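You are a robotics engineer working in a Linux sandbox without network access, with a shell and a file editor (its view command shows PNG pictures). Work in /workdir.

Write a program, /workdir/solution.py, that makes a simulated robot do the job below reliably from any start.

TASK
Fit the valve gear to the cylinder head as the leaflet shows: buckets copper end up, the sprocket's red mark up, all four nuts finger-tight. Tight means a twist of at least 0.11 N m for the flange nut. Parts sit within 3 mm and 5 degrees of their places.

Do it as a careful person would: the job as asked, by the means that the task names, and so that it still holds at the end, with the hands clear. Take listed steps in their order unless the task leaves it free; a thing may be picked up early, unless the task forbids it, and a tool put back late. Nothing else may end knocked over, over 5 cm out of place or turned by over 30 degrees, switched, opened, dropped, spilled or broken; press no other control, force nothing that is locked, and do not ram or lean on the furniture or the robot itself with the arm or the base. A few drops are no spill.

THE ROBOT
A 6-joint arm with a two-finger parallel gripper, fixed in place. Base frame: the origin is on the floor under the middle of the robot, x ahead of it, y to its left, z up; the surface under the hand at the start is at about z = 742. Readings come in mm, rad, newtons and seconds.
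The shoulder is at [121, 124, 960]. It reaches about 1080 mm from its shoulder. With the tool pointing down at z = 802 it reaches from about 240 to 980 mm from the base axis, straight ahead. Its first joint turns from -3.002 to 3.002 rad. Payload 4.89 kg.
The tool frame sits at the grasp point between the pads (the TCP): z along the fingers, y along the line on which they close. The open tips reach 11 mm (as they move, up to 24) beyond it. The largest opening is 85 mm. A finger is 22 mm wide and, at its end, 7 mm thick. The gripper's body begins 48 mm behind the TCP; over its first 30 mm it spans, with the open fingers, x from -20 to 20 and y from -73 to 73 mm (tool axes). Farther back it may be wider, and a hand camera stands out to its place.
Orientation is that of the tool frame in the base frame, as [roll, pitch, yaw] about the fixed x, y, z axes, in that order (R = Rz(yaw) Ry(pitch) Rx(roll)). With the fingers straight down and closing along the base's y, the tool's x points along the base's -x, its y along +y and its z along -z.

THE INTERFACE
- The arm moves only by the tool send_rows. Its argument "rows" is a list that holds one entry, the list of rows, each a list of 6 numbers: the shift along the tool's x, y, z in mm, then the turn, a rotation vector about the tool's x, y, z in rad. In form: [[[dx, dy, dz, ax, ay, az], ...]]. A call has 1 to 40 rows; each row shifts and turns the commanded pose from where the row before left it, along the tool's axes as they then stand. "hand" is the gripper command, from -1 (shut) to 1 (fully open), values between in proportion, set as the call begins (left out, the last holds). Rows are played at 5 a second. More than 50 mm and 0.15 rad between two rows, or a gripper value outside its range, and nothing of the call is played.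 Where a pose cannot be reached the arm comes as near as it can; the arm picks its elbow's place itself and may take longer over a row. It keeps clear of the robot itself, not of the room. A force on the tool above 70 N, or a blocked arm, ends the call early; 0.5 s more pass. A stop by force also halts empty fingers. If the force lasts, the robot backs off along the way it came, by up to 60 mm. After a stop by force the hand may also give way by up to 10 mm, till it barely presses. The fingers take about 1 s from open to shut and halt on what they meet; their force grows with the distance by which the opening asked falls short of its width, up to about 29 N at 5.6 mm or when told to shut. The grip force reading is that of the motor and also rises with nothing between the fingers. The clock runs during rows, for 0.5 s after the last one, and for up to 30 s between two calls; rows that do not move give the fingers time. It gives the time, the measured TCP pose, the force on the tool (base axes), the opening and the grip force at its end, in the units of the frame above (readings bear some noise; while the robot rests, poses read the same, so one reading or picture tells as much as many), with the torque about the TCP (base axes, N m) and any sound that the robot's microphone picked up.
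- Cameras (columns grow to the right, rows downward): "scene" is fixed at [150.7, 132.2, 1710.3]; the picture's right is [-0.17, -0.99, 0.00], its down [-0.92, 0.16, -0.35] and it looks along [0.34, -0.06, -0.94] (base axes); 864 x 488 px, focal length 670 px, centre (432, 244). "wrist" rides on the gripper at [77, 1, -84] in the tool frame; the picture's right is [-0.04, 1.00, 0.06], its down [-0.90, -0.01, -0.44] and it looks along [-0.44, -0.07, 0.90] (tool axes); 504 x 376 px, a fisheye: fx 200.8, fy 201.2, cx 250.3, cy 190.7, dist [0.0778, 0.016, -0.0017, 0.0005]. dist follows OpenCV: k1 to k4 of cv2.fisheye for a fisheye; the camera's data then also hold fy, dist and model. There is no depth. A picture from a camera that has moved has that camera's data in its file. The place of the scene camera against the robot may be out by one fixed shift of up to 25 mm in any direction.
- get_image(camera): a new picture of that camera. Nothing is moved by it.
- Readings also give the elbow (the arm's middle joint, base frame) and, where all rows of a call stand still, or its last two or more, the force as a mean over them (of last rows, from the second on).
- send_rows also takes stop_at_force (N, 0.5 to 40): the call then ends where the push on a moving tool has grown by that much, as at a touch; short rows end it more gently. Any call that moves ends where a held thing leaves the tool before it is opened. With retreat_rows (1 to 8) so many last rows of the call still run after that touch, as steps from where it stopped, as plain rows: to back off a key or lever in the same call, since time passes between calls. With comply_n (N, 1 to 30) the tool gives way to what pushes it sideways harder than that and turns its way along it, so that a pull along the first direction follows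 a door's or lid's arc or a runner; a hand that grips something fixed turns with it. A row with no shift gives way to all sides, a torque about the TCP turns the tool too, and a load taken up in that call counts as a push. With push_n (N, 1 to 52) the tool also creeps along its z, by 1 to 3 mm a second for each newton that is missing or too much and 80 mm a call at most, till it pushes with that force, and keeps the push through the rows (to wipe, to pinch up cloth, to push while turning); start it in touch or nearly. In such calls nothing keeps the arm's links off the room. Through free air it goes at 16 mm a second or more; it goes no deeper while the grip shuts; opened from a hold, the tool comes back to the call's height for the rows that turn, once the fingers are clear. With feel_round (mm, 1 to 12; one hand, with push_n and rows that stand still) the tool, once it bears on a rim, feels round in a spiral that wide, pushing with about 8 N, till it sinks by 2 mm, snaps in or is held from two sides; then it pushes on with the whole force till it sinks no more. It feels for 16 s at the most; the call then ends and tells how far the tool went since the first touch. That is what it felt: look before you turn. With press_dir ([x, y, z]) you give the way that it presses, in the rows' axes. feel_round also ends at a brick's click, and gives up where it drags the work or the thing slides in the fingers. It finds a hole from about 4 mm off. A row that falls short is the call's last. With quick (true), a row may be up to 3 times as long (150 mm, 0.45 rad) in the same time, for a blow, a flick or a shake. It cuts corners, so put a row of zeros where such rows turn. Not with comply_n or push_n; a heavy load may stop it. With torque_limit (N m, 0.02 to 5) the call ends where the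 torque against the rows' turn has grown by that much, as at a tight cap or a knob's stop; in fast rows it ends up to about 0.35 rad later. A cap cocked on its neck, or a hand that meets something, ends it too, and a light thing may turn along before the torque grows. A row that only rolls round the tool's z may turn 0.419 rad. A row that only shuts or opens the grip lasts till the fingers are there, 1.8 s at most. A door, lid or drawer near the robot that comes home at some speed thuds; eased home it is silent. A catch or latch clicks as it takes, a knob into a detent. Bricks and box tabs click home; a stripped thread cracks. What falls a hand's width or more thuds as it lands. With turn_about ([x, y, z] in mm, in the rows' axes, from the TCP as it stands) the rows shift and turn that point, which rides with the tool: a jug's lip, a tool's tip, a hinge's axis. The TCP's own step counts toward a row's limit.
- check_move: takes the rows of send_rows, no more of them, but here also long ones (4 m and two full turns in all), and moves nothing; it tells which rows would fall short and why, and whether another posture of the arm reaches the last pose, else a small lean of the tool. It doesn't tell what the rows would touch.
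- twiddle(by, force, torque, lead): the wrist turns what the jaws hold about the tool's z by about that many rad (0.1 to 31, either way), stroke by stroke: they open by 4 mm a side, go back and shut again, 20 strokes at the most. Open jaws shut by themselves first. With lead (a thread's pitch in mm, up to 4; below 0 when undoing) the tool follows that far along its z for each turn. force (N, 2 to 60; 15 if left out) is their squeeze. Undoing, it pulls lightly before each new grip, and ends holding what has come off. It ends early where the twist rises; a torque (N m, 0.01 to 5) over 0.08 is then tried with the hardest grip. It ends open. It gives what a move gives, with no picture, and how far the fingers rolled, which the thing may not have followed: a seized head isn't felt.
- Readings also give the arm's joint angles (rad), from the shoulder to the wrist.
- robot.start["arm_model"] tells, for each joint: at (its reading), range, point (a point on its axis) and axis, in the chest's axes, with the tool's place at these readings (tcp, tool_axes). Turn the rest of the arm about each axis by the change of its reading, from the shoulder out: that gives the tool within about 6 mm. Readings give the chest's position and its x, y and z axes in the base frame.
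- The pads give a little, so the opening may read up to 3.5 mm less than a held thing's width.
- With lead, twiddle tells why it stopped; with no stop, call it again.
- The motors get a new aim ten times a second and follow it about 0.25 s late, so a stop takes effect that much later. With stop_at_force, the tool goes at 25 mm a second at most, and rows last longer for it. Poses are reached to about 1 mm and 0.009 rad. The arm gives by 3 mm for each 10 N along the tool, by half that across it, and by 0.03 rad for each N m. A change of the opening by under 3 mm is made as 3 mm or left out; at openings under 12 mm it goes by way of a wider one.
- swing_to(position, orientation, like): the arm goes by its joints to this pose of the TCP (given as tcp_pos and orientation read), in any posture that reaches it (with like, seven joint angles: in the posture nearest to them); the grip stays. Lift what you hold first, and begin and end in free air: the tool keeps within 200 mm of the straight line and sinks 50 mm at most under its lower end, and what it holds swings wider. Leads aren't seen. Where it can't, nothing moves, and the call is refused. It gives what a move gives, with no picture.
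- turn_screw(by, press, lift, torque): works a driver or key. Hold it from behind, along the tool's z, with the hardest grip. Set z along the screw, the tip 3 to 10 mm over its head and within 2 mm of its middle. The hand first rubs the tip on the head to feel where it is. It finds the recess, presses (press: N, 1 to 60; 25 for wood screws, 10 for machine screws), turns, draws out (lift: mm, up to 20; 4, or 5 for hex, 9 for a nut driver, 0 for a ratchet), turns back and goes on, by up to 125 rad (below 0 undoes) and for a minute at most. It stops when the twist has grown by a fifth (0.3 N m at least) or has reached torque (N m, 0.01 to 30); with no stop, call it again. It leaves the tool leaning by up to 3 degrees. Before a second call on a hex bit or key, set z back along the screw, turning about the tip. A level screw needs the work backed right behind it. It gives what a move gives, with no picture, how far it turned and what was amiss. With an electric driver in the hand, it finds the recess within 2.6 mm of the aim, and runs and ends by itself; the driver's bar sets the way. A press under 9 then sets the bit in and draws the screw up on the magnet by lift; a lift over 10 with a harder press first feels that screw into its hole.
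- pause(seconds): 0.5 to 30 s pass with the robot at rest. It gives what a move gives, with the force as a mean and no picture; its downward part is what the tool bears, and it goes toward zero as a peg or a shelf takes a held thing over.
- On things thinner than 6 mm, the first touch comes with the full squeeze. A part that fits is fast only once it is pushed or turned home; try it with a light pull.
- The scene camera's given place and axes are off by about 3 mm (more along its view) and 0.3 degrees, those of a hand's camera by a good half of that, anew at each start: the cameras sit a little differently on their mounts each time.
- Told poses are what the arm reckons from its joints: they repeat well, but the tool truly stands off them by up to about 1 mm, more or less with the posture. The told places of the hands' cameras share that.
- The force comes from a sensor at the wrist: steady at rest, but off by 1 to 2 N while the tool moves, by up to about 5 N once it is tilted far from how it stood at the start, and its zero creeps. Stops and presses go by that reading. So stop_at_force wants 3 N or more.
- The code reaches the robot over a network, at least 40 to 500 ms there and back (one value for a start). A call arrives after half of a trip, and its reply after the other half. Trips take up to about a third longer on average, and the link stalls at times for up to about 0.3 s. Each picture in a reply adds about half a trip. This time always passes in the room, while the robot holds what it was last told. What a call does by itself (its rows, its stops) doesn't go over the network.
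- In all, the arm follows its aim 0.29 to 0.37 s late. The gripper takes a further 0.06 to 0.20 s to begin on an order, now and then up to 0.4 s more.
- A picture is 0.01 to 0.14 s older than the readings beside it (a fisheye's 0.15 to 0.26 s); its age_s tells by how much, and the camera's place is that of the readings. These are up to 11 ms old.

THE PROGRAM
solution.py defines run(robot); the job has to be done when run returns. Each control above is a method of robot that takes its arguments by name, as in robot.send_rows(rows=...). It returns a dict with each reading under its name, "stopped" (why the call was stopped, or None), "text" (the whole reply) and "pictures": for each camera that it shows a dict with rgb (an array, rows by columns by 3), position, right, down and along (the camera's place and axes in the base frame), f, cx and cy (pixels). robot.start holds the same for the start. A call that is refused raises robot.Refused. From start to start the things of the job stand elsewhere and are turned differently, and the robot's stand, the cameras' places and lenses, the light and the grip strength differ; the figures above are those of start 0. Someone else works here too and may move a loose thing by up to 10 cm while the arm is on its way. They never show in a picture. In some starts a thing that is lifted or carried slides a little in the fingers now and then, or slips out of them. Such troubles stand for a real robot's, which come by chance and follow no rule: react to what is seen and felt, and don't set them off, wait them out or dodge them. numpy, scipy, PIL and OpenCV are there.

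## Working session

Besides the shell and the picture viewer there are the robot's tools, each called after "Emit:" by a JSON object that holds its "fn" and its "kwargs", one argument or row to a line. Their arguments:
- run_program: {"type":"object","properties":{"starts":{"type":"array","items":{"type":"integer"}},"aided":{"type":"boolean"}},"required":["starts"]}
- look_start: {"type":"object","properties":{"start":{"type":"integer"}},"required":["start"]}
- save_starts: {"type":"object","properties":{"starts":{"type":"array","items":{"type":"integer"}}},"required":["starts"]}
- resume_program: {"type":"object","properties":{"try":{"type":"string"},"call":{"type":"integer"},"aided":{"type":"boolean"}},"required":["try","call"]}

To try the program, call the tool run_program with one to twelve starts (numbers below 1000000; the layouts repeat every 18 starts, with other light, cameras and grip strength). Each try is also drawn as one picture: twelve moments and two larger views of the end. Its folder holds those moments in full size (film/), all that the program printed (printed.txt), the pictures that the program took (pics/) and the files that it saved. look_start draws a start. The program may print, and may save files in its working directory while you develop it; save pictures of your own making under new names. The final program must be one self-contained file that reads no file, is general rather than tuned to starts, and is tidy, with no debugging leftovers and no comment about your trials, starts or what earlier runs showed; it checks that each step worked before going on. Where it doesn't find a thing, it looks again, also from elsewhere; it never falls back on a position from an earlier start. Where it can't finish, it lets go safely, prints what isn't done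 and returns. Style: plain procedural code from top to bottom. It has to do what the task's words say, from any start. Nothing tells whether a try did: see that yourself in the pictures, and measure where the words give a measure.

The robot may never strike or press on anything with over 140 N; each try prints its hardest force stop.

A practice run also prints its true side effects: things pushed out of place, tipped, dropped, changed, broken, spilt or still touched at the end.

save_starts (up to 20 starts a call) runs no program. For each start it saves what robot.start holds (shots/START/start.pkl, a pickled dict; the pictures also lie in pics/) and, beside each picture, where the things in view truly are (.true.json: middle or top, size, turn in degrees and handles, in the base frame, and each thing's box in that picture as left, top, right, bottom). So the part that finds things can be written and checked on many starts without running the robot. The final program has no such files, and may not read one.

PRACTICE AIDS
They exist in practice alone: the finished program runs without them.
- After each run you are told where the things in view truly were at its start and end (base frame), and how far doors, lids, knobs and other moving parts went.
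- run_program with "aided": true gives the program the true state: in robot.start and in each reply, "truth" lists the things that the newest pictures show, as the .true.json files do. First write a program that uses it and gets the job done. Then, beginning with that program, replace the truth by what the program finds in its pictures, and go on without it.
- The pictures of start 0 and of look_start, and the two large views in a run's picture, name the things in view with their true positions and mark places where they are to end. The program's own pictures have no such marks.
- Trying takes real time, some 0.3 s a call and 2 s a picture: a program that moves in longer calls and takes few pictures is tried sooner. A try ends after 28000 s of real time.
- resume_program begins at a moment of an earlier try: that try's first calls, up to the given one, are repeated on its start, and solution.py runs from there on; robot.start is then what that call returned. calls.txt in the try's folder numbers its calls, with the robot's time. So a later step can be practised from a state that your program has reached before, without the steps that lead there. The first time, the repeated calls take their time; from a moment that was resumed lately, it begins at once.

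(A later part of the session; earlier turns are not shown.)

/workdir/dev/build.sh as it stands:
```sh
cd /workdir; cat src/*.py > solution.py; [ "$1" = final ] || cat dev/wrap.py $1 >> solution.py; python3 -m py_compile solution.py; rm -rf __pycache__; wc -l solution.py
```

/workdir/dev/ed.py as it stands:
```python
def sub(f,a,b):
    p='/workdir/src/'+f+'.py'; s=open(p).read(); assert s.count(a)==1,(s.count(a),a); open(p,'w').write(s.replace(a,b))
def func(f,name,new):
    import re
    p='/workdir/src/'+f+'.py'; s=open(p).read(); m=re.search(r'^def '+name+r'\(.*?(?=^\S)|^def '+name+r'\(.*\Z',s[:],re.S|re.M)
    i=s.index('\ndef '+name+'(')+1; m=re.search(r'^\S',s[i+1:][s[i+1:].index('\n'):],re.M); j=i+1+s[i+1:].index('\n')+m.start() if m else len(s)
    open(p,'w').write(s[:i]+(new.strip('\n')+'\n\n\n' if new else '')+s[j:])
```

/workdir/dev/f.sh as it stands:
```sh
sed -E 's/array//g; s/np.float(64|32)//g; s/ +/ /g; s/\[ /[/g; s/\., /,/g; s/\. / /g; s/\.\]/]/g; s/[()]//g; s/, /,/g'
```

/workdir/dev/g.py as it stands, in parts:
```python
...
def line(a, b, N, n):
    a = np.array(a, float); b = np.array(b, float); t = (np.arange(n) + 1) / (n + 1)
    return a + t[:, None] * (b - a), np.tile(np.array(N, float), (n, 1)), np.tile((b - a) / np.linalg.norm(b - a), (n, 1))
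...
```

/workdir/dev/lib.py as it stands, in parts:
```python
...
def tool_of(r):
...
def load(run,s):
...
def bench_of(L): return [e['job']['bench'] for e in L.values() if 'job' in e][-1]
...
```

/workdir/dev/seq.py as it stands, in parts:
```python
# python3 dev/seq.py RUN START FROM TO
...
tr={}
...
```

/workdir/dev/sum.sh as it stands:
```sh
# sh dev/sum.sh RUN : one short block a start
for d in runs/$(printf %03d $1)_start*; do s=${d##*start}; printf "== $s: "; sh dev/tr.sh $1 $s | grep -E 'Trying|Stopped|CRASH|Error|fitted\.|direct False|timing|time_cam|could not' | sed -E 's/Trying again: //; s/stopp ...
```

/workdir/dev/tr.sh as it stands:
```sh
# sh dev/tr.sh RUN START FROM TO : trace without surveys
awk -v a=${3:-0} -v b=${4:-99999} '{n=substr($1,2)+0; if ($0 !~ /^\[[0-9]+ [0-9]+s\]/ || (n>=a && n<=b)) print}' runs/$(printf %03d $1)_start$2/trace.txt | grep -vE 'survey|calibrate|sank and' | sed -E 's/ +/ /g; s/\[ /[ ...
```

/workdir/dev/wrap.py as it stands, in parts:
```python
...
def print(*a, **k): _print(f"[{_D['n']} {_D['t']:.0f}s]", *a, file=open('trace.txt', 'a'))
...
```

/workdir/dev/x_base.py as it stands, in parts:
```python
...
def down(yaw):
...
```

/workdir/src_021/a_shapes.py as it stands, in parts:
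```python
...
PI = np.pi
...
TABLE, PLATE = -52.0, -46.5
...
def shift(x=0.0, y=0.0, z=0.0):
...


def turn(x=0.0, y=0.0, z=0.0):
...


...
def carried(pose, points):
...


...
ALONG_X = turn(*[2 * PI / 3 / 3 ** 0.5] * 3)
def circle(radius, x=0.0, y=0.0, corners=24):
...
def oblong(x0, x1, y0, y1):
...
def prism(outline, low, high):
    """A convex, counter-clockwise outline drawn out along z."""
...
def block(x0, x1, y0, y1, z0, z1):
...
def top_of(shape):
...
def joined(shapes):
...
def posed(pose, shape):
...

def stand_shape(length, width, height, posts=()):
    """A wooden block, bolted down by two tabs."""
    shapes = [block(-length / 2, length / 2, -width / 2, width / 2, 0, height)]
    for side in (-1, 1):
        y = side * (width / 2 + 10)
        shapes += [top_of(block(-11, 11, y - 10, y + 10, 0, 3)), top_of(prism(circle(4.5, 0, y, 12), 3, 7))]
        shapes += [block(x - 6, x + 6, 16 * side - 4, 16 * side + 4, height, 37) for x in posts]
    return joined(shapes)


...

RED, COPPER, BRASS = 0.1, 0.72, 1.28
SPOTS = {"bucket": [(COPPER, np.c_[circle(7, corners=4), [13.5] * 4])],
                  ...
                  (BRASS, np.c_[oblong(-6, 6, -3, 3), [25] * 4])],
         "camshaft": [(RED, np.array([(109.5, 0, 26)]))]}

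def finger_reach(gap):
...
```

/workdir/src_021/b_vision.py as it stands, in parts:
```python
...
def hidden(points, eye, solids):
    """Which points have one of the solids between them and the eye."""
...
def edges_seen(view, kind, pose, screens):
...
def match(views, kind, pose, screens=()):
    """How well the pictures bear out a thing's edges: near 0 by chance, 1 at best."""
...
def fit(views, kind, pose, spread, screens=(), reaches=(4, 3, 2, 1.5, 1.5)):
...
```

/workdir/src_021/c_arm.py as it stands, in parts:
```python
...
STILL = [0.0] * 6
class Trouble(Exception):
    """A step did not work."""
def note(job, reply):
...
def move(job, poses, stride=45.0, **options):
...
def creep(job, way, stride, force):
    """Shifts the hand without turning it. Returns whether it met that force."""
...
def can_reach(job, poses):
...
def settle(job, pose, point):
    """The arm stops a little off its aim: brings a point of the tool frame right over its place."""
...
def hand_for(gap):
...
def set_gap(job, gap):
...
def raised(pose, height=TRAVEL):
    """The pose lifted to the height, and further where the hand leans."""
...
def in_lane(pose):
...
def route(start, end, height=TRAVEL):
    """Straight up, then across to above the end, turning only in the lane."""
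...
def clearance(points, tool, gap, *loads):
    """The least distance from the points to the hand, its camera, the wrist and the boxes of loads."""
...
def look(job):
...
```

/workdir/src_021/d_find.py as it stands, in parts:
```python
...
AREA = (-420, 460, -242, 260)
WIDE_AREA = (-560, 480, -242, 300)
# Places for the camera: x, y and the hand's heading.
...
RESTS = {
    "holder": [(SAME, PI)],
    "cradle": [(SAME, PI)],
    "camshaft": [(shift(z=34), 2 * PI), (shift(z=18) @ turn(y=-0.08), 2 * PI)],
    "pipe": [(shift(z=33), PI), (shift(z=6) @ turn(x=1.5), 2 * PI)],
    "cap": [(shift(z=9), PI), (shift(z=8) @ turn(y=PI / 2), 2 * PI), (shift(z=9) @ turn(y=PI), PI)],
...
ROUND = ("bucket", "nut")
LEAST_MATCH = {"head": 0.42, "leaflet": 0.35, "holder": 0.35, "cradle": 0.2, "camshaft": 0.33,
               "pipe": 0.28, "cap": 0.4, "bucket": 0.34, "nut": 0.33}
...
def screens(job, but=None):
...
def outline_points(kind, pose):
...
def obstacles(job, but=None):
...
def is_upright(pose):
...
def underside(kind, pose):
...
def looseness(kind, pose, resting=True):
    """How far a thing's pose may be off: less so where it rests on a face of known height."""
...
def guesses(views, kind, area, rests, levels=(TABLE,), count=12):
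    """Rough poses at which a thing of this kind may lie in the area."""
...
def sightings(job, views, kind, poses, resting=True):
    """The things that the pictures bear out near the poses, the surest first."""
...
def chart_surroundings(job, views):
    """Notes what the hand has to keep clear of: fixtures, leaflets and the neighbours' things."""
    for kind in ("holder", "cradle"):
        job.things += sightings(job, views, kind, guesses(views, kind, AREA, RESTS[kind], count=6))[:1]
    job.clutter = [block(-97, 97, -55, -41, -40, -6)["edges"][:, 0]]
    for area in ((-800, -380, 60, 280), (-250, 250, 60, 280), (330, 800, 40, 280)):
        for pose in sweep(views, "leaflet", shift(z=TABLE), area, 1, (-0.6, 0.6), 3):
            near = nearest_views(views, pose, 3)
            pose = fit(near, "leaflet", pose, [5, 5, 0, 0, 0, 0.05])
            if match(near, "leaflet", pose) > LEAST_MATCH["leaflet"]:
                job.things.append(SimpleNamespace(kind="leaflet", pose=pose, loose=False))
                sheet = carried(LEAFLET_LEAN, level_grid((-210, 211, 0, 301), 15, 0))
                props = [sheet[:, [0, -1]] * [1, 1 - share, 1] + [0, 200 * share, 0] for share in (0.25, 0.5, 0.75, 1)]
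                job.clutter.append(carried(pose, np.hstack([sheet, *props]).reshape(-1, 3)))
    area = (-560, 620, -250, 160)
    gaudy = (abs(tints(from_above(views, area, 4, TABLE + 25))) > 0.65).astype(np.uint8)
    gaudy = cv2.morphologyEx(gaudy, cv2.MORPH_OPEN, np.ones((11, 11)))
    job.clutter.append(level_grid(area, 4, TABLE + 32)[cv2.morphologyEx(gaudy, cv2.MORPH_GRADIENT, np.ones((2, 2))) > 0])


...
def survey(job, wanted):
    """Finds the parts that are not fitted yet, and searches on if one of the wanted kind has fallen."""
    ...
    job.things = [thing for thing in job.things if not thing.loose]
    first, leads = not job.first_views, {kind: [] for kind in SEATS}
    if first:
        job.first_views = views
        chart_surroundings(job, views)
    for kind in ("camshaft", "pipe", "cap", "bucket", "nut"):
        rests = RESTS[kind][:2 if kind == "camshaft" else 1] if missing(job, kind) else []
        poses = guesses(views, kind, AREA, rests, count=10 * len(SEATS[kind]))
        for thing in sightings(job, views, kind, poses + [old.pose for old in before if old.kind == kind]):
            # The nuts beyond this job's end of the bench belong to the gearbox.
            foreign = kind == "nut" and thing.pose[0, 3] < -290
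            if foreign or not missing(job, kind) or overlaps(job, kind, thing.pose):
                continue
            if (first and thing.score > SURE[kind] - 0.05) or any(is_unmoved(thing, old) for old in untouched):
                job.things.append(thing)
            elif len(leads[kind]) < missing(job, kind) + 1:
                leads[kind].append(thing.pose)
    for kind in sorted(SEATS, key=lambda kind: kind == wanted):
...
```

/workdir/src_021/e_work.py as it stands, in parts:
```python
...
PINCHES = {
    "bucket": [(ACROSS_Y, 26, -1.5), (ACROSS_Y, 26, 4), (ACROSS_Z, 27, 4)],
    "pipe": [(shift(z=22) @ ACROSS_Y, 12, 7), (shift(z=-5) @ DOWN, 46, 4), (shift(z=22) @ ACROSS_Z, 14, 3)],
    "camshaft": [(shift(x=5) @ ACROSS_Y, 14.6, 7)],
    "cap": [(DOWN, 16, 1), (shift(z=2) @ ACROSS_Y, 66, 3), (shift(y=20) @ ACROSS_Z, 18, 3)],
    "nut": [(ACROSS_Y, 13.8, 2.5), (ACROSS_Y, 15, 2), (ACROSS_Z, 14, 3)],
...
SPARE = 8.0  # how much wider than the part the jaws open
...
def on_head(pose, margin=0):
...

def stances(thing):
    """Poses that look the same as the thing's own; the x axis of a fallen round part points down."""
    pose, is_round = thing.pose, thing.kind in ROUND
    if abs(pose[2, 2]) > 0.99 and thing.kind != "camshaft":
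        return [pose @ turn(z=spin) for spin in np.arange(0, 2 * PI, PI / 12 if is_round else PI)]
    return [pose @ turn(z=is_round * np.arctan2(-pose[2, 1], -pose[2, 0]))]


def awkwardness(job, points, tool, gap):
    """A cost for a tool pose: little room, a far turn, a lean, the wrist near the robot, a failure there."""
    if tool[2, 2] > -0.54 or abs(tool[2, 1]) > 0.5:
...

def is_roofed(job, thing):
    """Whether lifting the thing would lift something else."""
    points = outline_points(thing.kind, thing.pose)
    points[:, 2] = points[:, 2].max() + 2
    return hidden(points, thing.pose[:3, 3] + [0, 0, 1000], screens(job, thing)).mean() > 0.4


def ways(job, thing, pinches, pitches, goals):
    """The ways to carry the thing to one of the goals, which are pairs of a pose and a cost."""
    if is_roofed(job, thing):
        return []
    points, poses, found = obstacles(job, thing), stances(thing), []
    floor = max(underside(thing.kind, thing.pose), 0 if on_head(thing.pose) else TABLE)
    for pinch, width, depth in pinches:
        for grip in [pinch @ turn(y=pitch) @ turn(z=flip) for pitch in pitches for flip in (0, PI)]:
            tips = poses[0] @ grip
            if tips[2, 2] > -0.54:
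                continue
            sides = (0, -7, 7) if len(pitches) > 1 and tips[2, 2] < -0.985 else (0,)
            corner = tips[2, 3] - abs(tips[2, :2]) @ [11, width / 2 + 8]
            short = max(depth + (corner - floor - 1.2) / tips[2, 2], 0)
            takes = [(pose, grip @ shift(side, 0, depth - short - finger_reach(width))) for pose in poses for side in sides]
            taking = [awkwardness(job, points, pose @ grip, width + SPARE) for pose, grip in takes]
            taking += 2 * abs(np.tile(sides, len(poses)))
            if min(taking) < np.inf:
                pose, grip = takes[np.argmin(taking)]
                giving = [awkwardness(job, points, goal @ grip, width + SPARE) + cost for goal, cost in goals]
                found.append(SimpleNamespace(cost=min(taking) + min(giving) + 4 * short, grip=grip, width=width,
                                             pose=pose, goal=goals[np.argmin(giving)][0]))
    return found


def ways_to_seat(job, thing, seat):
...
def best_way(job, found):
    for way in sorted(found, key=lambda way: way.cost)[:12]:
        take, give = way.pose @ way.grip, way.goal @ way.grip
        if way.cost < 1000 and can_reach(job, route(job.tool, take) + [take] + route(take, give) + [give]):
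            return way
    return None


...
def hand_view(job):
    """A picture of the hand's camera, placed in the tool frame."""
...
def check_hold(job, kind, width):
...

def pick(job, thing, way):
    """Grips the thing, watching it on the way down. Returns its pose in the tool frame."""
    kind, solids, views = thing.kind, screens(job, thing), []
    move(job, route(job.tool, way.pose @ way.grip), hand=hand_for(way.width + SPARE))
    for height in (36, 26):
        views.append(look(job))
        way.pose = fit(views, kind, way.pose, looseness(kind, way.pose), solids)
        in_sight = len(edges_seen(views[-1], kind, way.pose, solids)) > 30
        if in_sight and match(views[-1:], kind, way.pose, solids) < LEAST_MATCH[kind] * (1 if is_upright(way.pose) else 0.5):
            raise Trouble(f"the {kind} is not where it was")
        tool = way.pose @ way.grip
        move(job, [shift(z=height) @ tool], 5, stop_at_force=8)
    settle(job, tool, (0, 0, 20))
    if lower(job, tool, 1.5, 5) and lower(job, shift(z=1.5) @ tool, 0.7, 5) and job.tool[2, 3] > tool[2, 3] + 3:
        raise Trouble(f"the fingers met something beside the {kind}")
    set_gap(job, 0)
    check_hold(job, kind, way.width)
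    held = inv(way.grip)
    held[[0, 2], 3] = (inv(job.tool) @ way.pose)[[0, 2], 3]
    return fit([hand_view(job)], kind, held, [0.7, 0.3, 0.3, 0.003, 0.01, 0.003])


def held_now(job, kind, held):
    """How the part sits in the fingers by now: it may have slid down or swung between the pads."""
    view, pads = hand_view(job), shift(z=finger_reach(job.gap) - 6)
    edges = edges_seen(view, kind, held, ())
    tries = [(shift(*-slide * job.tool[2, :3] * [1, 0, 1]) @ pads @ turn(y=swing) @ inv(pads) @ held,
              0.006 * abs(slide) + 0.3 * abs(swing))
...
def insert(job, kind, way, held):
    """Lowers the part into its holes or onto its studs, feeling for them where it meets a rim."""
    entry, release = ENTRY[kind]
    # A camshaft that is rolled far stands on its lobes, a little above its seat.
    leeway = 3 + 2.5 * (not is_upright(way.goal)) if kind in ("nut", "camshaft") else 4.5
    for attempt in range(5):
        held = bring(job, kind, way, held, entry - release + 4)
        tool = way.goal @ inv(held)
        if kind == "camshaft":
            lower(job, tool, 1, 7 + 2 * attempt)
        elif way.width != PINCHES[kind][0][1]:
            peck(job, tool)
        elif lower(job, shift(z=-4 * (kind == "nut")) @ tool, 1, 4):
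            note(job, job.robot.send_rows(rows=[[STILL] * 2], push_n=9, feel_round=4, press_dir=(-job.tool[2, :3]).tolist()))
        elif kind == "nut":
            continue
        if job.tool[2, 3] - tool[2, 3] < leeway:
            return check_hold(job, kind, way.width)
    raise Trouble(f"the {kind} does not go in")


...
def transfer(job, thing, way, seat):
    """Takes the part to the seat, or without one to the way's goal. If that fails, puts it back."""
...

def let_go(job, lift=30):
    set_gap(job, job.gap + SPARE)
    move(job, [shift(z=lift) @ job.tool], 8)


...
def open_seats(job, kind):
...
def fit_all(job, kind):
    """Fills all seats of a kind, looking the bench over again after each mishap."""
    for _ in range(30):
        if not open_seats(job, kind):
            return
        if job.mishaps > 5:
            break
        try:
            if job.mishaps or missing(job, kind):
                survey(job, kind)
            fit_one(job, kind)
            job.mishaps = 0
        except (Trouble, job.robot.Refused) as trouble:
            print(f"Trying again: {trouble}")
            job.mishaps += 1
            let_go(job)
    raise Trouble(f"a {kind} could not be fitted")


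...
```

View /workdir/v/a.png

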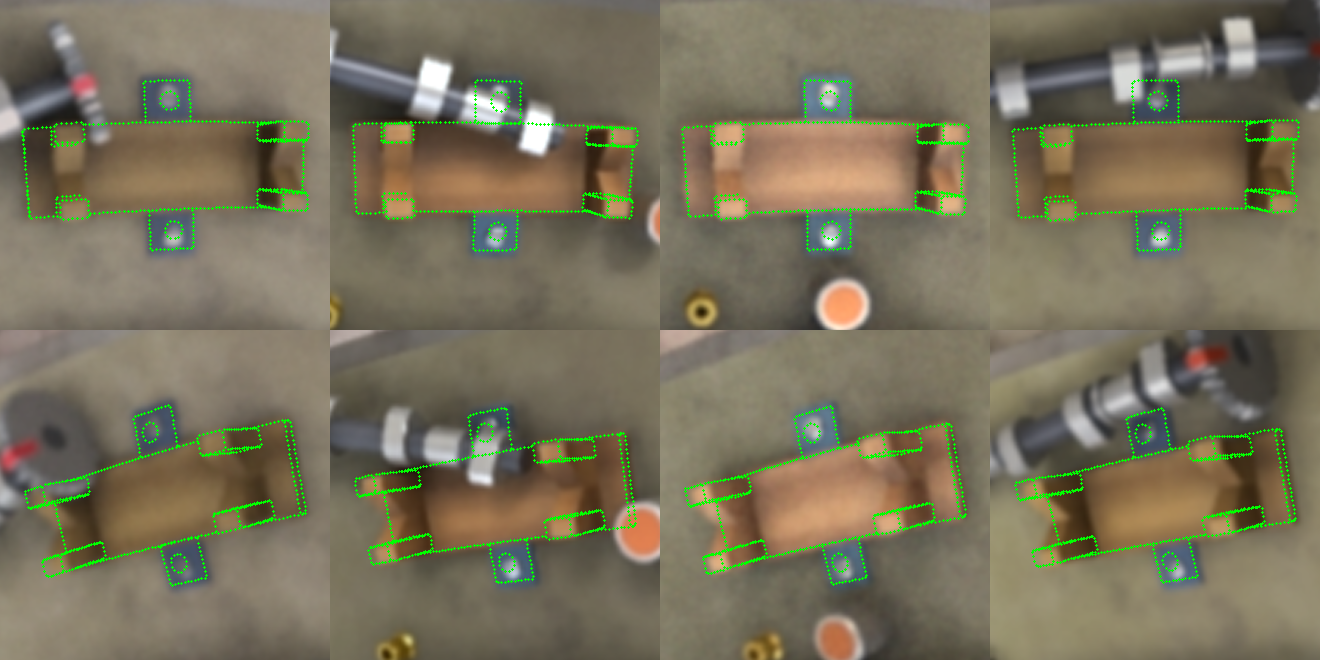

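```bash
cd /workdir && cat > dev/q.py <<'E'
from ed import *
func('a_shapes','stand_shape','''
def stand_shape(length, width, height, saddles=()):
    """A wooden block, bolted down by two tabs."""
    shapes = [block(-length / 2, length / 2, -width / 2, width / 2, 0, height)]
    tab = [top_of(block(-11, 11, width / 2, width / 2 + 20, 0, 3)), top_of(prism(circle(4.5, 0, width / 2 + 10), 3, 7))]
    cheek = np.array([(-1, height), (20, height), (20, 37), (14, 37), (-1, 22)], float)
    half = joined(tab + [posed(ALONG_X, prism(cheek, x - 6, x + 6)) for x in saddles])
    return joined(shapes + [half, posed(turn(z=PI), half)])
''')
sub('a_shapes','RED, COPPER, BRASS = 0.1, 0.72, 1.28','RED, COPPER, WOOD, BRASS, BLUE = 0.1, 0.72, 0.9, 1.28, -2.2')
sub('a_shapes','''         "camshaft": [(RED, np.array([(109.5, 0, 26)]))]}''','''         "camshaft": [(RED, np.array([(109.5, 0, 26)]))],
         "cradle": [(WOOD, np.c_[oblong(-15, 15, -16, 16), [6] * 4]), (BLUE, np.c_[oblong(-8, 8, -35, 35), [3] * 4])]}''')
sub('d_find','"cradle": 0.2,','"cradle": 0.15,')
sub('d_find','''    for kind in ("holder", "cradle"):
        job.things += sightings(job, views, kind, guesses(views, kind, AREA, RESTS[kind], count=6))[:1]
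''','''    for kind in ("holder", "cradle"):
        job.things += sightings(job, views, kind, guesses(views, kind, NEAR_SIDE, RESTS[kind]))[:1]
''')
sub('d_find','''WIDE_AREA =''','''NEAR_SIDE = (-330, 300, -242, -70)
WIDE_AREA =''')
sub('d_find','''        for thing in sightings(job, views, kind, poses + [old.pose for old in before if old.kind == kind]):
''','''        poses += [old.pose for old in before if old.kind == kind]
        if kind == wanted and job.mishaps:
            poses += [shift(z=lift) @ seat for seat in open_seats(job, kind) for lift in (0, 8)]
        for thing in sightings(job, views, kind, poses):
''')
func('c_arm','room','''
def backed(tool, length=36.0):
    return tool @ shift(z=-length)


def room(points, tool, gap):
    """The hand's clearance at a pose and on its way there: down from above, then along its fingers."""
    near, above = backed(tool), raised(backed(tool))
    stops = [tool, (tool + near) / 2, near, (near + above) / 2, above, (above + in_lane(above)) / 2, in_lane(above)]
    return min([clearance(points, stop, gap) for stop in stops] + [carried(tool, (104, 0, -76))[2] - TABLE])
''')
func('e_work','stances','''
def stances(thing):
    """Poses that look the same as the thing's own; for a fallen part, the one that is most like its rest."""
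    pose, is_round = thing.pose, thing.kind in ROUND
    if thing.kind == "camshaft":
        return [pose]
    if abs(pose[2, 2]) > 0.99:
        return [pose @ turn(z=spin) for spin in np.arange(0, 2 * PI, PI / 12 if is_round else PI)]
    return [pose @ turn(z=np.arctan2(-pose[2, 1], -pose[2, 0]) if is_round else PI * (pose[2, 0] > pose[2, 1]))]
''')
func('e_work','is_roofed','''
def hindrance(thing, solids, tool):
    """A cost for a grip by which the thing cannot be drawn out, or in which the camera does not see it."""
    top = np.c_[circle(5.5, *thing.pose[:2, 3], 6), [outline_points(thing.kind, thing.pose)[:, 2].max()] * 6]
    caught = thing.kind in ROUND and hidden(top, backed(tool, 300)[:3, 3], solids).any()
    return 1000 * caught + 25 * hidden(top - [0, 0, 6], carried(tool, (77, 0, -84)), solids).mean()
''')
func('e_work','ways','''
def ways(job, thing, pinches, pitches, goals):
    """The ways to carry the thing to one of the goals, which are pairs of a pose and a cost."""
    points, solids, poses, found = obstacles(job, thing), screens(job, thing), stances(thing), []
    floor = max(underside(thing.kind, thing.pose), 0 if on_head(thing.pose) else TABLE)
    for pinch, width, depth in pinches:
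        for grip in [pinch @ turn(y=pitch) @ turn(z=flip) for pitch in pitches for flip in (0, PI)]:
            up, height = (poses[0] @ grip)[2, :3], (poses[0] @ grip @ shift(z=depth))[2, 3]
            if up[2] > -0.54:
                continue
            # To keep the fingertips off the floor, hold a standing part higher and a lying one less deep.
            lack = max(floor + 1.2 + abs(up[:2]) @ [11, width / 2 + 8] - height, 0)
            relief = lack * up if len(poses) > 1 else np.array([0, 0, lack / up[2]])
            grip = grip @ shift(*relief) @ shift(z=depth - finger_reach(width))
            sides = (0, -7, 7) if len(pitches) > 1 and up[2] < -0.985 else (0,)
            takes = [(pose, grip @ shift(side)) for pose in poses for side in sides]
            taking = [awkwardness(job, points, pose @ grip, width + SPARE) + hindrance(thing, solids, pose @ grip)
                      for pose, grip in takes] + 2 * abs(np.tile(sides, len(poses)))
            if min(taking) < 1000:
                pose, grip = takes[np.argmin(taking)]
                giving = [awkwardness(job, points, goal @ grip, width + SPARE) + cost for goal, cost in goals]
                found.append(SimpleNamespace(cost=min(taking) + min(giving) + 4 * norm(relief), grip=grip, width=width,
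                                             pose=pose, goal=goals[np.argmin(giving)][0]))
    return found
''')
sub('e_work','''can_reach(job, route(job.tool, take) + [take] + route(take, give) + [give])''','''can_reach(job, route(job.tool, backed(take)) + [take] + route(take, give) + [give])''')
func('e_work','lower','''
def lower(job, tool, stride, force, line=(0, 0, 1)):
    """Goes down along the line to the tool pose's height. Returns whether it met that force."""
    return creep(job, np.multiply(line, (tool - job.tool)[2, 3] / line[2]), stride, force)
''')
func('e_work','pick','''
def pick(job, thing, way):
    """Grips the thing, watching it on the way down. Returns its pose in the tool frame."""
    kind, solids, views = thing.kind, screens(job, thing), []
    move(job, route(job.tool, backed(way.pose @ way.grip)), hand=hand_for(way.width + SPARE))
    for distance in (36, 26):
        views.append(look(job))
        way.pose = fit(views, kind, way.pose, looseness(kind, way.pose), solids)
        in_sight = len(edges_seen(views[-1], kind, way.pose, solids)) > 30
        least = LEAST_MATCH[kind] * (1 if is_upright(way.pose) else 0.5)
        if in_sight and match(views[-1:], kind, way.pose, solids) < least:
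            raise Trouble(f"the {kind} is not where it was")
        tool = way.pose @ way.grip
        move(job, [backed(tool, distance)], 5, stop_at_force=8)
    settle(job, backed(tool, 26), (0, 0, 20))
    touched = lower(job, tool, 1.5, 5, tool[:3, 2]) and lower(job, shift(z=1.5) @ tool, 0.7, 5, tool[:3, 2])
    if touched and job.tool[2, 3] > tool[2, 3] + 3:
        raise Trouble(f"the fingers met something beside the {kind}")
    set_gap(job, 0)
    check_hold(job, kind, way.width)
    held = inv(way.grip)
    held[[0, 2], 3] = (inv(job.tool) @ way.pose)[[0, 2], 3]
    held = fit([hand_view(job)], kind, held, [0.7, 0.3, 0.3, 0.003, 0.01, 0.003])
    if kind in ROUND and tool[2, 2] > -0.99:
        move(job, [backed(job.tool)], 12)
    return held
''')
sub('e_work','''def let_go(job, lift=30):
    set_gap(job, job.gap + SPARE)
    move(job, [shift(z=lift) @ job.tool], 8)''','''def let_go(job):
    set_gap(job, job.gap + SPARE)
    move(job, [backed(job.tool)], 8)''')
sub('e_work','''            note(job, job.robot.send_rows(rows=[[STILL] * 2], push_n=9, feel_round=4, press_dir=(-job.tool[2, :3]).tolist()))
''','''            rim, down = job.tool[2, 3], (-job.tool[2, :3]).tolist()
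            note(job, job.robot.send_rows(rows=[[STILL] * 2], push_n=9, feel_round=4, press_dir=down))
            if kind == "nut" and 3.3 < rim - job.tool[2, 3] < 6:
                return check_hold(job, kind, way.width)
''')
sub('e_work','job.mishaps > 5','job.mishaps > 7')
E
cd dev && python3 q.py && cd .. && python3 dev/q2.py | sh dev/f.sh; cat > dev/q3.py <<'E'
exec(open('/workdir/dev/lib.py').read())
for d in sorted(glob.glob('runs/021_start*')):
    L=load(21,int(d.split('start')[1])); B=inv(bench_of(L)); out=[]
    for n,e in L.items():
        if 'feel_round' in e['kw'] and 12.5<e['reply']['finger_gap']<15.5:
            z=[(B@tool_of(L[m]['reply']))[2,3] for m in (n-1,n)]; out.append(f"{z[0]:.0f}-{z[0]-z[1]:.1f}"+('' if L[n+1]['call']=='twiddle' else '!'))
    print(d[-3:],*out)
E
python3 dev/q3.py
```

```text
110 [0] [[-25,-155],0.49,[-12,-155],0.28]
110 [0] [[-25,-155],0.49,[-12,-155],0.28,[-39,-155],0.27]
[0.43,0.0,0.41]
111 [1] [[-25,-154],0.47,[-12,-154],0.28]
111 [0] [[-25,-154],0.47,[-12,-154],0.28,[-0,-154],0.25]
[0.44,0.51,0.3]
102 [0] [[-25,-155],0.52,[-12,-155],0.32]
102 [0] [[-25,-155],0.52,[-12,-155],0.32,[-39,-155],0.31]
[0.53,0.0,0.42]
104 [0] [[-26,-154],0.55,[-12,-154],0.35,[42,-196],0.21]
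104 [0] [[-26,-154],0.55,[-39,-154],0.37,[-12,-154],0.35]
[0.41,0.47,0.41]
1 1 [[-270,20,-52],[240,-20,-52],[160,-140,-52]] [[-0 -0.2 -0.98 190.05]
 [-0 0.98 -0.2 -14 ]
 [1 0 -0 -43.77]
 [0 0 0 1 ]]
229 66 [190.72 -13.9 -30.03 -0.04 0.19 -1.37] [240.52 -19.48 -30.27 -0.14 0.14 -0.79] [-0.71 -0.71 0 ] 1 1
229 18 [193.96 -33.66 -22.81 0 -0 0.2 ] [-284.14 5.86 -23 0 -0 -0.79] [-0.71 0.71 0 ] 1 1
230 18 [194.78 -37.68 -23.22 0.2 0.04 0.2 ] [-287.04 2.96 -23.4 0.14 -0.14 -0.79] [-0.71 0.71 0 ] 2 2
232 66 [193.35 -13.36 -30.68 -0.08 0.38 -1.37] [242.42 -17.58 -30.92 -0.28 0.28 -0.79] [-0.71 -0.71 0 ] 3 2
232 66 [188.04 -14.44 -29.78 0 -0 1.77] [241.41 -18.59 -30 -0 0 -0.79] [0.71 0.71 0 ] 6 0
233 18 [193.15 -29.65 -23.2 -0.19 -0.04 0.2 ] [-281.25 8.75 -23.4 -0.14 0.14 -0.79] [-0.71 0.71 0 ] 5 2
110 77-0.3 75-1.2 81-4.4! 84-5.0! 85-4.7! 86-4.5! 86-4.7! 77-0.2
111 77-0.3 78-0.3 76-0.3 77-0.3
112 77-0.2 76-0.2 77-0.2 76-0.2
113 78-0.2 76-0.2 77-0.2 78-0.1
114 76-0.2 77-0.3 77-0.2 77-0.3
115 76-0.2 76-0.1 78-0.2 77-0.5
116 75-0.4 79-4.4 76-0.2 77-0.2
117 77-0.4 76-0.3 77-0.2 76-0.3
118 77-0.3 75-0.3 76-0.4 77-0.4
119 77-0.1
120 77-0.2 78-0.1 76-0.3 77-0.1
121 78-0.2 75-0.1 77-0.2 78-0.3
```

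```bash
cd /workdir && cat > dev/q.py <<'E'
from ed import *
sub('d_find','guesses(views, kind, NEAR_SIDE, RESTS[kind])','guesses(views, kind, AREA, RESTS[kind])')
sub('d_find','NEAR_SIDE = (-330, 300, -242, -70)\n','')
E
cd dev && python3 q.py && cd .. && cat > dev/x7.py <<'E'

# practice only: puts nuts in awkward places first
_fit_all = fit_all; _rng = np.random.default_rng(); _done = []
def fit_all(job, kind):
    if kind == 'pipe' and not _done:
        _done.append(1)
        spots = [(111, _rng.uniform(-15, 15), PLATE + 9), (_rng.uniform(-20, 20), _rng.choice([-1, 1]) * _rng.uniform(22, 27), 7), (_rng.uniform(-80, 80), 72, TABLE + 7), (-106, _rng.uniform(-30, 30), PLATE + 20)]
        for thing, spot in zip([t for t in job.things if t.kind == 'nut'], spots):
            job.part = thing
            try:
                way = best_way(job, ways(job, thing, PINCHES['nut'][:1], [0], [(shift(*spot) @ turn(z=s), 0) for s in np.arange(4) * PI / 2]))
                if way: transfer(job, thing, way, None); thing.pose = way.goal
            except Trouble as t: print('TEST place', t)
            let_go(job)
        survey(job, 'nut')
    return _fit_all(job, kind)
E
( (timeout 500 python3 dev/t17.py cap side 10) > /tmp/a.txt 2>&1 & (timeout 560 python3 dev/t17.py nut side 24) > /tmp/b.txt 2>&1; wait; cat /tmp/a.txt /tmp/b.txt | sh dev/f.sh); sh dev/build.sh dev/x7.py
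```

```text
cap side {True: 10} 26s
nut side {True: 24} 82s
1503 solution.py
```

Emit:
{"fn": "run_program", "kwargs": {
  "starts": [119,111,110,104],
  "aided": true
}}

```text
start 119: the program ran to its end; ended at 1765 s after 557 calls; force stops 0; side effects: none; picture: runs/022_start119/film.png
truly, at the start (base frame, mm): tappet bucket middle [439.0, -267.0, 753.0], turned -41.0 degrees; tappet bucket middle [351.0, -308.0, 753.0], turned 3.0 degrees; tappet bucket middle [631.0, -483.0, 753.0], turned 34.0 degrees; tappet bucket middle [540.0, -329.0, 753.0], turned 49.0 degrees; camshaft middle [263.0, -432.0, 758.0], turned -120.0 degrees; bearing cap middle [367.0, -686.0, 748.0], turned -94.0 degrees; bearing cap middle [243.0, -623.0, 748.0], turned -11.0 degrees; oil pipe middle [505.0, -257.0, 772.0], turned -137.0 degrees; flange nut middle [319.0, -569.0, 746.0], turned -12.0 degrees; flange nut middle [383.0, -444.0, 746.0], turned -172.0 degrees; flange nut middle [542.0, -367.0, 746.0], turned -52.0 degrees; flange nut middle [303.0, -691.0, 746.0], turned 173.0 degrees; large red gear middle [649.0, -165.0, 746.0], turned -147.0 degrees; large yellow gear middle [688.0, -283.0, 746.0], turned -152.0 degrees; chain sprocket middle [753.0, -190.0, 747.0], turned -138.0 degrees; large blue gear middle [748.0, -99.0, 746.0], turned -113.0 degrees
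truly, at the end (base frame, mm): tappet bucket middle [434.0, -519.0, 787.0], turned -73.0 degrees; tappet bucket middle [471.0, -486.0, 787.0], turned -57.0 degrees; tappet bucket middle [508.0, -451.0, 787.0], turned -28.0 degrees; camshaft middle [444.0, -511.0, 813.0], turned -137.0 degrees; bearing cap middle [489.0, -469.0, 822.0], turned -137.0 degrees; bearing cap middle [416.0, -537.0, 822.0], turned 42.0 degrees; oil pipe middle [483.0, -535.0, 806.0], turned 42.0 degrees; flange nut middle [506.0, -486.0, 838.0], turned -94.0 degrees; flange nut middle [399.0, -519.0, 838.0], turned 156.0 degrees; flange nut middle [473.0, -451.0, 838.0], turned -170.0 degrees; flange nut middle [432.0, -554.0, 838.0], turned -32.0 degrees; valve gear leaflet middle [579.0, -744.0, 872.0], turned -137.0 degrees

start 111: the program ran to its end; ended at 2204 s after 664 calls; force stops 0; side effects: none; picture: runs/022_start111/film.png
truly, at the start (base frame, mm): tappet bucket middle [466.0, -115.0, 760.0], turned -116.0 degrees; tappet bucket middle [351.0, -239.0, 760.0], turned -73.0 degrees; tappet bucket middle [568.0, -366.0, 760.0], turned 44.0 degrees; tappet bucket middle [520.0, -319.0, 760.0], turned 145.0 degrees; camshaft middle [192.0, -294.0, 769.0], turned -154.0 degrees; bearing cap middle [236.0, -490.0, 756.0], turned -119.0 degrees; bearing cap middle [167.0, -596.0, 756.0], turned -3.0 degrees; oil pipe middle [414.0, -165.0, 780.0], turned -138.0 degrees; flange nut middle [257.0, -388.0, 754.0], turned 82.0 degrees; flange nut middle [395.0, -496.0, 754.0], turned 151.0 degrees; flange nut middle [85.0, -488.0, 754.0], turned -157.0 degrees; flange nut middle [270.0, -603.0, 754.0], turned -172.0 degrees; valve gear leaflet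 middle [495.0, -618.0, 880.0], turned -143.0 degrees
truly, at the end (base frame, mm): tappet bucket middle [379.0, -393.0, 794.0], turned 98.0 degrees; tappet bucket middle [304.0, -461.0, 794.0], turned -45.0 degrees; camshaft middle [351.0, -418.0, 821.0], turned -138.0 degrees; bearing cap middle [323.0, -444.0, 830.0], turned -138.0 degrees; bearing cap middle [397.0, -377.0, 830.0], turned 43.0 degrees; oil pipe middle [390.0, -442.0, 814.0], turned 42.0 degrees; flange nut middle [413.0, -394.0, 846.0], turned 90.0 degrees; flange nut middle [339.0, -462.0, 846.0], turned 56.0 degrees; flange nut middle [307.0, -426.0, 846.0], turned -97.0 degrees; flange nut middle [381.0, -359.0, 846.0], turned 142.0 degrees; valve gear leaflet middle [495.0, -618.0, 880.0], turned -143.0 degrees

start 110: the program ran to its end; ended at 2847 s after 1082 calls; force stops 1, the hardest at 70 N; side effects: none; picture: runs/022_start110/film.png
truly, at the start (base frame, mm): tappet bucket middle [485.0, -223.0, 758.0], turned 45.0 degrees; tappet bucket middle [399.0, -334.0, 758.0], turned -99.0 degrees; tappet bucket middle [628.0, -433.0, 758.0], turned -95.0 degrees; tappet bucket middle [514.0, -376.0, 758.0], turned -119.0 degrees; camshaft middle [180.0, -456.0, 763.0], turned 57.0 degrees; bearing cap middle [450.0, -617.0, 754.0], turned 147.0 degrees; bearing cap middle [139.0, -600.0, 754.0], turned 104.0 degrees; oil pipe middle [439.0, -274.0, 778.0], turned -142.0 degrees; flange nut middle [140.0, -654.0, 752.0], turned -75.0 degrees; flange nut middle [165.0, -689.0, 752.0], turned 116.0 degrees; flange nut middle [249.0, -595.0, 752.0], turned 0.0 degrees; flange nut middle [265.0, -687.0, 752.0], turned -104.0 degrees; valve gear leaflet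 middle [546.0, -735.0, 877.0], turned -132.0 degrees; scrap tray middle [92.0, -740.0, 760.0], turned -141.0 degrees
truly, at the end (base frame, mm): tappet bucket middle [308.0, -561.0, 792.0], turned 143.0 degrees; tappet bucket middle [388.0, -499.0, 792.0], turned 146.0 degrees; camshaft middle [358.0, -522.0, 818.0], turned -142.0 degrees; bearing cap middle [408.0, -483.0, 828.0], turned -142.0 degrees; bearing cap middle [329.0, -546.0, 828.0], turned -142.0 degrees; oil pipe middle [396.0, -549.0, 812.0], turned 38.0 degrees; flange nut middle [314.0, -526.0, 844.0], turned -8.0 degrees; flange nut middle [343.0, -564.0, 844.0], turned 148.0 degrees; flange nut middle [422.0, -503.0, 844.0], turned 177.0 degrees; flange nut middle [392.0, -465.0, 844.0], turned -85.0 degrees; valve gear leaflet middle [546.0, -735.0, 877.0], turned -132.0 degrees; scrap tray middle [92.0, -740.0, 760.0], turned -141.0 degrees

start 104: the program ran to its end; ended at 1648 s after 494 calls; force stops 1, the hardest at 70 N; side effects: none; picture: runs/022_start104/film.png
truly, at the start (base frame, mm): tappet bucket middle [466.0, -192.0, 752.0], turned -120.0 degrees; tappet bucket middle [223.0, -539.0, 752.0], turned 115.0 degrees; tappet bucket middle [528.0, -286.0, 752.0], turned -162.0 degrees; tappet bucket middle [452.0, -467.0, 752.0], turned -132.0 degrees; camshaft middle [211.0, -308.0, 758.0], turned 49.0 degrees; bearing cap middle [342.0, -588.0, 748.0], turned -10.0 degrees; bearing cap middle [189.0, -506.0, 748.0], turned -36.0 degrees; oil pipe middle [401.0, -201.0, 772.0], turned -136.0 degrees; flange nut middle [46.0, -513.0, 746.0], turned -60.0 degrees; flange nut middle [124.0, -423.0, 746.0], turned -145.0 degrees; flange nut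 middle [175.0, -593.0, 746.0], turned 52.0 degrees; flange nut middle [82.0, -483.0, 746.0], turned -116.0 degrees
truly, at the end (base frame, mm): tappet bucket middle [408.0, -396.0, 786.0], turned 134.0 degrees; camshaft middle [347.0, -454.0, 813.0], turned -136.0 degrees; bearing cap middle [391.0, -413.0, 822.0], turned 44.0 degrees; bearing cap middle [318.0, -482.0, 822.0], turned 44.0 degrees; oil pipe middle [384.0, -479.0, 806.0], turned -136.0 degrees; flange nut middle [407.0, -430.0, 838.0], turned -30.0 degrees; flange nut middle [335.0, -499.0, 838.0], turned -90.0 degrees; flange nut middle [302.0, -465.0, 838.0], turned 102.0 degrees; flange nut middle [374.0, -395.0, 838.0], turned -143.0 degrees; valve gear leaflet middle [572.0, -603.0, 872.0], turned -139.0 degrees
```

```bash
cd /workdir; sh dev/sum.sh 22 1500; grep -H 'stop:' runs/022*/trace.txt | grep -vE 'sank|twist|left the' | cut -c1-220
```

```text
== 104: [278] roll 17.7 0.64 [288] roll -0.1 0.72 [288] true 0 [332] plan nut 93 w 0 room 1.0 [424] plan nut 15 w 15 room 3.7 [481] roll -0.4 0.72 [481] true 0 [493] fitted. 

== 110: [90] bucket is not in its seat [142] bucket is not in its seat [205] plan bucket 85 w 26 room 4.5 [217] DROP [280] plan bucket 93 w 26 room 4.0 [291] DROP [355] plan bucket 100 w 0 room 11.5 [372] plan bucket 37 w 26 room 3.8 [433] DROP [564] plan bucket 38 w 26 room 2.1 [761] roll 13.0 0.57 [771] roll -1.1 0.55 [771] true 0 [817] plan nut 18 w 15 room 2.6 [861] DROP [942] plan nut 16 w 15 room 3.2 [999] plan nut 37 w 15 room 5.5 [1059] roll -3.6 0.59 [1069] roll -0.6 0.59 [1069] true 0 [1081] fitted. 

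== 111: [49] DROP [310] roll 14.9 0.78 [320] roll -0.4 0.78 [320] true 0 [341] plan cap 7 w 66 room 8.0 [396] hand met something [459] plan nut 15 w 15 room 3.5 [469] DROP [551] plan nut 39 w 15 room 8.2 [562] DROP [595] plan nut 12 w 15 room 20.0 [651] roll -0.2 0.79 [651] true 0 [663] fitted. 

== 119: [257] roll 4.7 0.67 [267] roll -1.0 0.68 [267] true 0 [306] plan nut 24 w 15 room 1.6 [388] plan nut 14 w 15 room 4.0 [443] plan nut 39 w 15 room 7.8 [486] DROP [544] roll -0.4 0.69 [544] true 0 [556] fitted. 

runs/022_start104/trace.txt:[180 377s]    stop: send_rows stopped in row 29: the force on the tool passed its limit at 70 N (the F [0.6, -0.5, 0.6] gap 12.7
runs/022_start110/trace.txt:[685 1460s]    stop: send_rows stopped in row 24: the force on the tool passed its limit at 70 N (the F [-0.5, -0.3, 0.9] gap 12.8
```

```bash
cd /workdir && sh dev/tr.sh 22 104 170 186; python3 dev/seq.py 22 104 178 181 | sh dev/f.sh;  python3 dev/seq.py 22 110 683 686 | sh dev/f.sh; for a in "110 62 570" "111 385 410"; do echo "== $a"; sh dev/tr.sh 22 $a | sed -E 's/examine //; s/direct //; s/Trying again: //' | grep -v 'stop:' | awk '/nothing/{printf "%s", "x"; next} {print}' | cut -c1-130; done; python3 dev/seq.py 22 110 78 90 | sh dev/f.sh
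```

```text
[179] pick nut at [267.8 -166.8 -45] held [0.04 -0.01 22.16] gap 12.7
[180] stop: send_rows stopped in row 29: the force on the tool passed its limit at 70 N (the F [0.6, -0.5, 0.6] gap 12.7
[182] held_now nut d [0.01 -0.02 0.17] turn [0 0.1 0]
[184] TEST place stopped in row 29: the force on the tool passed its limit at 70 N (the readings are from after the stop); the commanded pose is now the measured one
178 send 1 [267.5 -166.9 -22.9] lean [5 3] F [0.1 0.9 1.1] g 12.7 nut [266.9 -166.2 -43.4] 60 1
 pick nut at [267.8 -166.8 -45 ] held [0.04 -0.01 22.16] gap 12.7
180 send 29 [-105.5 25.1 25.1] lean [0 -4] F [-0.1 0.8 0.6] g 12.7 nut [-106.5 25.8 4.9] 30 1
 stop: send_rows stopped in row 29: the force on the tool passed its limit at 70 N the F [0.6,-0.5,0.6] gap 12.7
181 send 28 [267.7 -166.7 0.3] lean [4 -6] F [-0 0.6 1.4] g 12.7 nut [267.6 -166.9 -20.4] 60 1
683 send 1 [187 72.7 -22.3] lean [0 5] F [1 -0.4 0.8] g 13.2 nut [186.5 73.1 -42.8] 30 0
 pick nut at [187.1 72.7 -44.7] held [-0.11 -0.12 22.38] gap 13.2
685 send 24 [-105.6 -23 26.8] lean [1 -6] F [0.6 -0.1 0.9] g 12.8 nut [-107.3 -22.4 7.6] -30 0
 stop: send_rows stopped in row 24: the force on the tool passed its limit at 70 N the F [-0.5,-0.3,0.9] gap 12.8
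686 send 23 [186.6 72 -1.2] lean [0 -1] F [0.7 -0.4 0.4] g 12.8 nut [185.9 72.3 -20.8] 30 0
== 110 62 570
[69] press bucket True 2.7
[71] plan bucket True cost 12 w 26 take [-254.6 95.8 -12.7 0 0 0] give [-25 0 25.5 0 0 -1.6] room 20.0
[79] pick bucket at [-254.7 96.1 -38.5] held [0.02 -0.26 26.02] gap 26.0
[81] held_now bucket d [0.1 0.12 0.54] turn [0 -0.6 0]
[89] press bucket True 2.7
[90] the bucket is not in its seat
[122] bucket [-22 1 3] -> [-24.3 -2.3 -2.4] [-5.5 -0.4 -0.1] 0.99
[122] TRUE [-25.3 -0.1 -2.5] 0
[123] plan bucket True cost 42 w 26 take [-24.5 1 27.1 -0.1 0 -1.6] give [-25 0.4 29.7 0 0 -1.6] room 2.9
[132] pick bucket at [-25.1 -1.6 -2.9] held [0.72 -0.48 31.74] gap 26.4
[134] held_now bucket d [-0.01 0.06 0.68] turn [0 -0.3 0]
[141] press bucket True 2.7
[142] the bucket is not in its seat
[204] bucket [-24 0 3] -> [-22.6 -1.7 -0.6] [-178.1 4.4 -179.9] 0.91
[204] TRUE [-25.3 -0.1 -2.5] 0
[205] plan bucket False cost 85 w 26 take [-12.8 -1.1 28.2 0 0.5 1.6] give [-298 19.6 -27 0 -1 1.6] room 4.5
[217] stopped in row 3: the held thing left the tool; the commanded pose is now the measured one
[279] bucket [-24 0 -2] -> [-23.8 -1.9 -1.7] [177.5 4.5 106.5] 0.90
[279] TRUE [-26.1 0.5 -2.5] 0
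[280] plan bucket False cost 93 w 26 take [-10.4 0.9 27.2 -0.1 0.7 -1.6] give [-290.2 0.6 -23.8 0.6 -0.6 -0.8] room 4.0
[291] stopped in row 3: the held thing left the tool; the commanded pose is now the measured one
[353] bucket [-24 -1 -2] -> [-23.9 -1.2 -2.1] [-179.6 -4.6 -40] 0.95
[353] TRUE [-26.1 0.5 -2.5] 0
[355] plan bucket False cost 100 w 0 take [-16.9 -4.2 36.4 0 0 -1.6] give [-21.2 0 36.4 0 0 -1.6] room 11.5
[371] bucket [-28 3 -2] -> [-20.2 2.5 2.3] [7.2 6.4 -105.6] 0.72
[371] TRUE [-26.1 0.5 -2.5] 0
[372] plan bucket False cost 37 w 26 take [-13.3 5.9 25.3 0 0 -1.1] give [-190 -28.6 -17.1 -0.2 0 -0] room 3.8
[383] pick bucket at [-24 -0.3 2] held [7.6 -0.06 24.53] gap 26.0
[385] held_now bucket d [-0.67 -0.39 6.21] turn [0 4.1 -0]
[402] bucket [-190 -40 -38] -> [-190.1 -40.1 -38] [2.4 0.4 -146.7] 0.95
[402] TRUE [-190.7 -39.8 -36.2] 0
[403] plan bucket True cost 12 w 26 take [-190.8 -39.4 -12.5 0 0 0.1] give [-25 0 25.5 0 0 -1.6] room 20.0
[411] pick bucket at [-189.6 -39.9 -38.3] held [0.24 -0.16 24.86] gap 26.0
[413] held_now bucket d [-0.16 0.08 -0.13] turn [0 -1.7 -0]
[420] press bucket True 2.5
[422] plan bucket True cost 13 w 26 take [-273.2 -156.8 -12.8 0 0 -0.8] give [25 0 25.5 0 0 -1.6] room 11.8
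[432] pick bucket at [-271.5 -157.4 -38.5] held [-0.48 -0.27 26.49] gap 25.6
[433] stopped in row 13: the held thing left the tool; the commanded pose is now the measured one
[465] bucket [-134 -126 -39] -> [-133.5 -126.1 -38] [0.4 0.1 160] 0.98
[465] TRUE [-133.7 -126.1 -36.3] 0
x[489] bucket [-191 -89 -38] -> [-193 -90.9 -38.3] [90.6 36.3 -113.1] 0.68
[489] TRUE [-193.7 -90.7 -36.2] 90
xxxx[538] plan bucket True cost 12 w 26 take [-133.5 -125.9 -12.5 0 0 -0.6] give [25 0 25.5 0 0 -1.6] room 15.1
[549] pick bucket at [-132.8 -125.8 -38.3] held [-0.03 -0.25 24.59] gap 25.6
[551] held_now bucket d [-0.03 -0.1 0.13] turn [0 -1.8 -0]
[562] press bucket True 2.5
[564] plan bucket False cost 38 w 26 take [-203.3 -86.4 -21.8 -0.2 -0.5 -2] give [-286.6 20 -27.4 0 -1 1.6] room 2.1
== 111 385 410
[390] press cap True 0.1
[393] plan nut True cost 107 w 13.8 take [-3.4 25.4 28.6 0 0 0] give [-50 -24 75.5 0 0 -0] room -0.2
[396] the hand met something
78 send 1 [-254.8 96.4 -12.5] lean [0 5] F [0.1 -0.2 0.1] g 26.0 bucket [-255.1 95.5 -36.2] 47 0
 pick bucket at [-254.7 96.1 -38.5] held [0.02 -0.26 26.02] gap 26.0
80 send 23 [-24.6 0.5 57.7] lean [2 1] F [0.1 -0.3 0.2] g 26.0 bucket [-26 0.5 34.5] -43 0
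 held_now bucket d [0.1 0.12 0.54] turn [-0 -0.6 0 ]
82 send 6 [-24.8 0.5 43.3] lean [-6 3] F [-0 0.1 -0 ] g 26.0 bucket [-26.8 1.1 20.5] -44 1
83 send 1 [-24.7 0.4 43.4] lean [-6 3] F [-0.2 0 -0.2] g 26.0 bucket [-26.8 1.1 20.5] -44 1
84 send 17 [-24.1 -0.5 36.6] lean [-4 3] F [1.5 -0.2 -0.9] g 26.0 bucket [-26 0.5 13.5] -44 1
85 send 2 [-24.5 0.6 26.2] lean [0 -12] F [5.9 -15.4 12.5] g 26.0 bucket [-26 0.5 2.5] -46 1
86 send 1 [-24.2 1.5 26.3] lean [0 -12] F [-0.4 -0.6 0 ] g 34.8 bucket [-25.3 -0.1 -2.5] -47 0
87 send 7 [-27 4 57.9] lean [-8 -2] F [0.3 -0.3 -0.3] g 34.8 bucket [-25.3 -0.1 -2.5] -47 0
88 send 3 [-24.5 0.5 56.8] lean [-1 -4] F [0.4 0.3 -0.1] g 0.0 bucket [-25.3 -0.1 -2.5] -47 0
89 send 25 [-24.6 0.7 35.2] lean [-1 -4] F [0 0.4 -0.1] g 0.0 bucket [-25.3 -0.1 -2.5] -47 0
 press bucket True 2.7
90 send 6 [-24.5 0.7 104 ] lean [-1 -4] F [-0.1 -0 -0.1] g 0.0 bucket [-25.3 -0.1 -2.5] -47 0
 Trying again: the bucket is not in its seat
```

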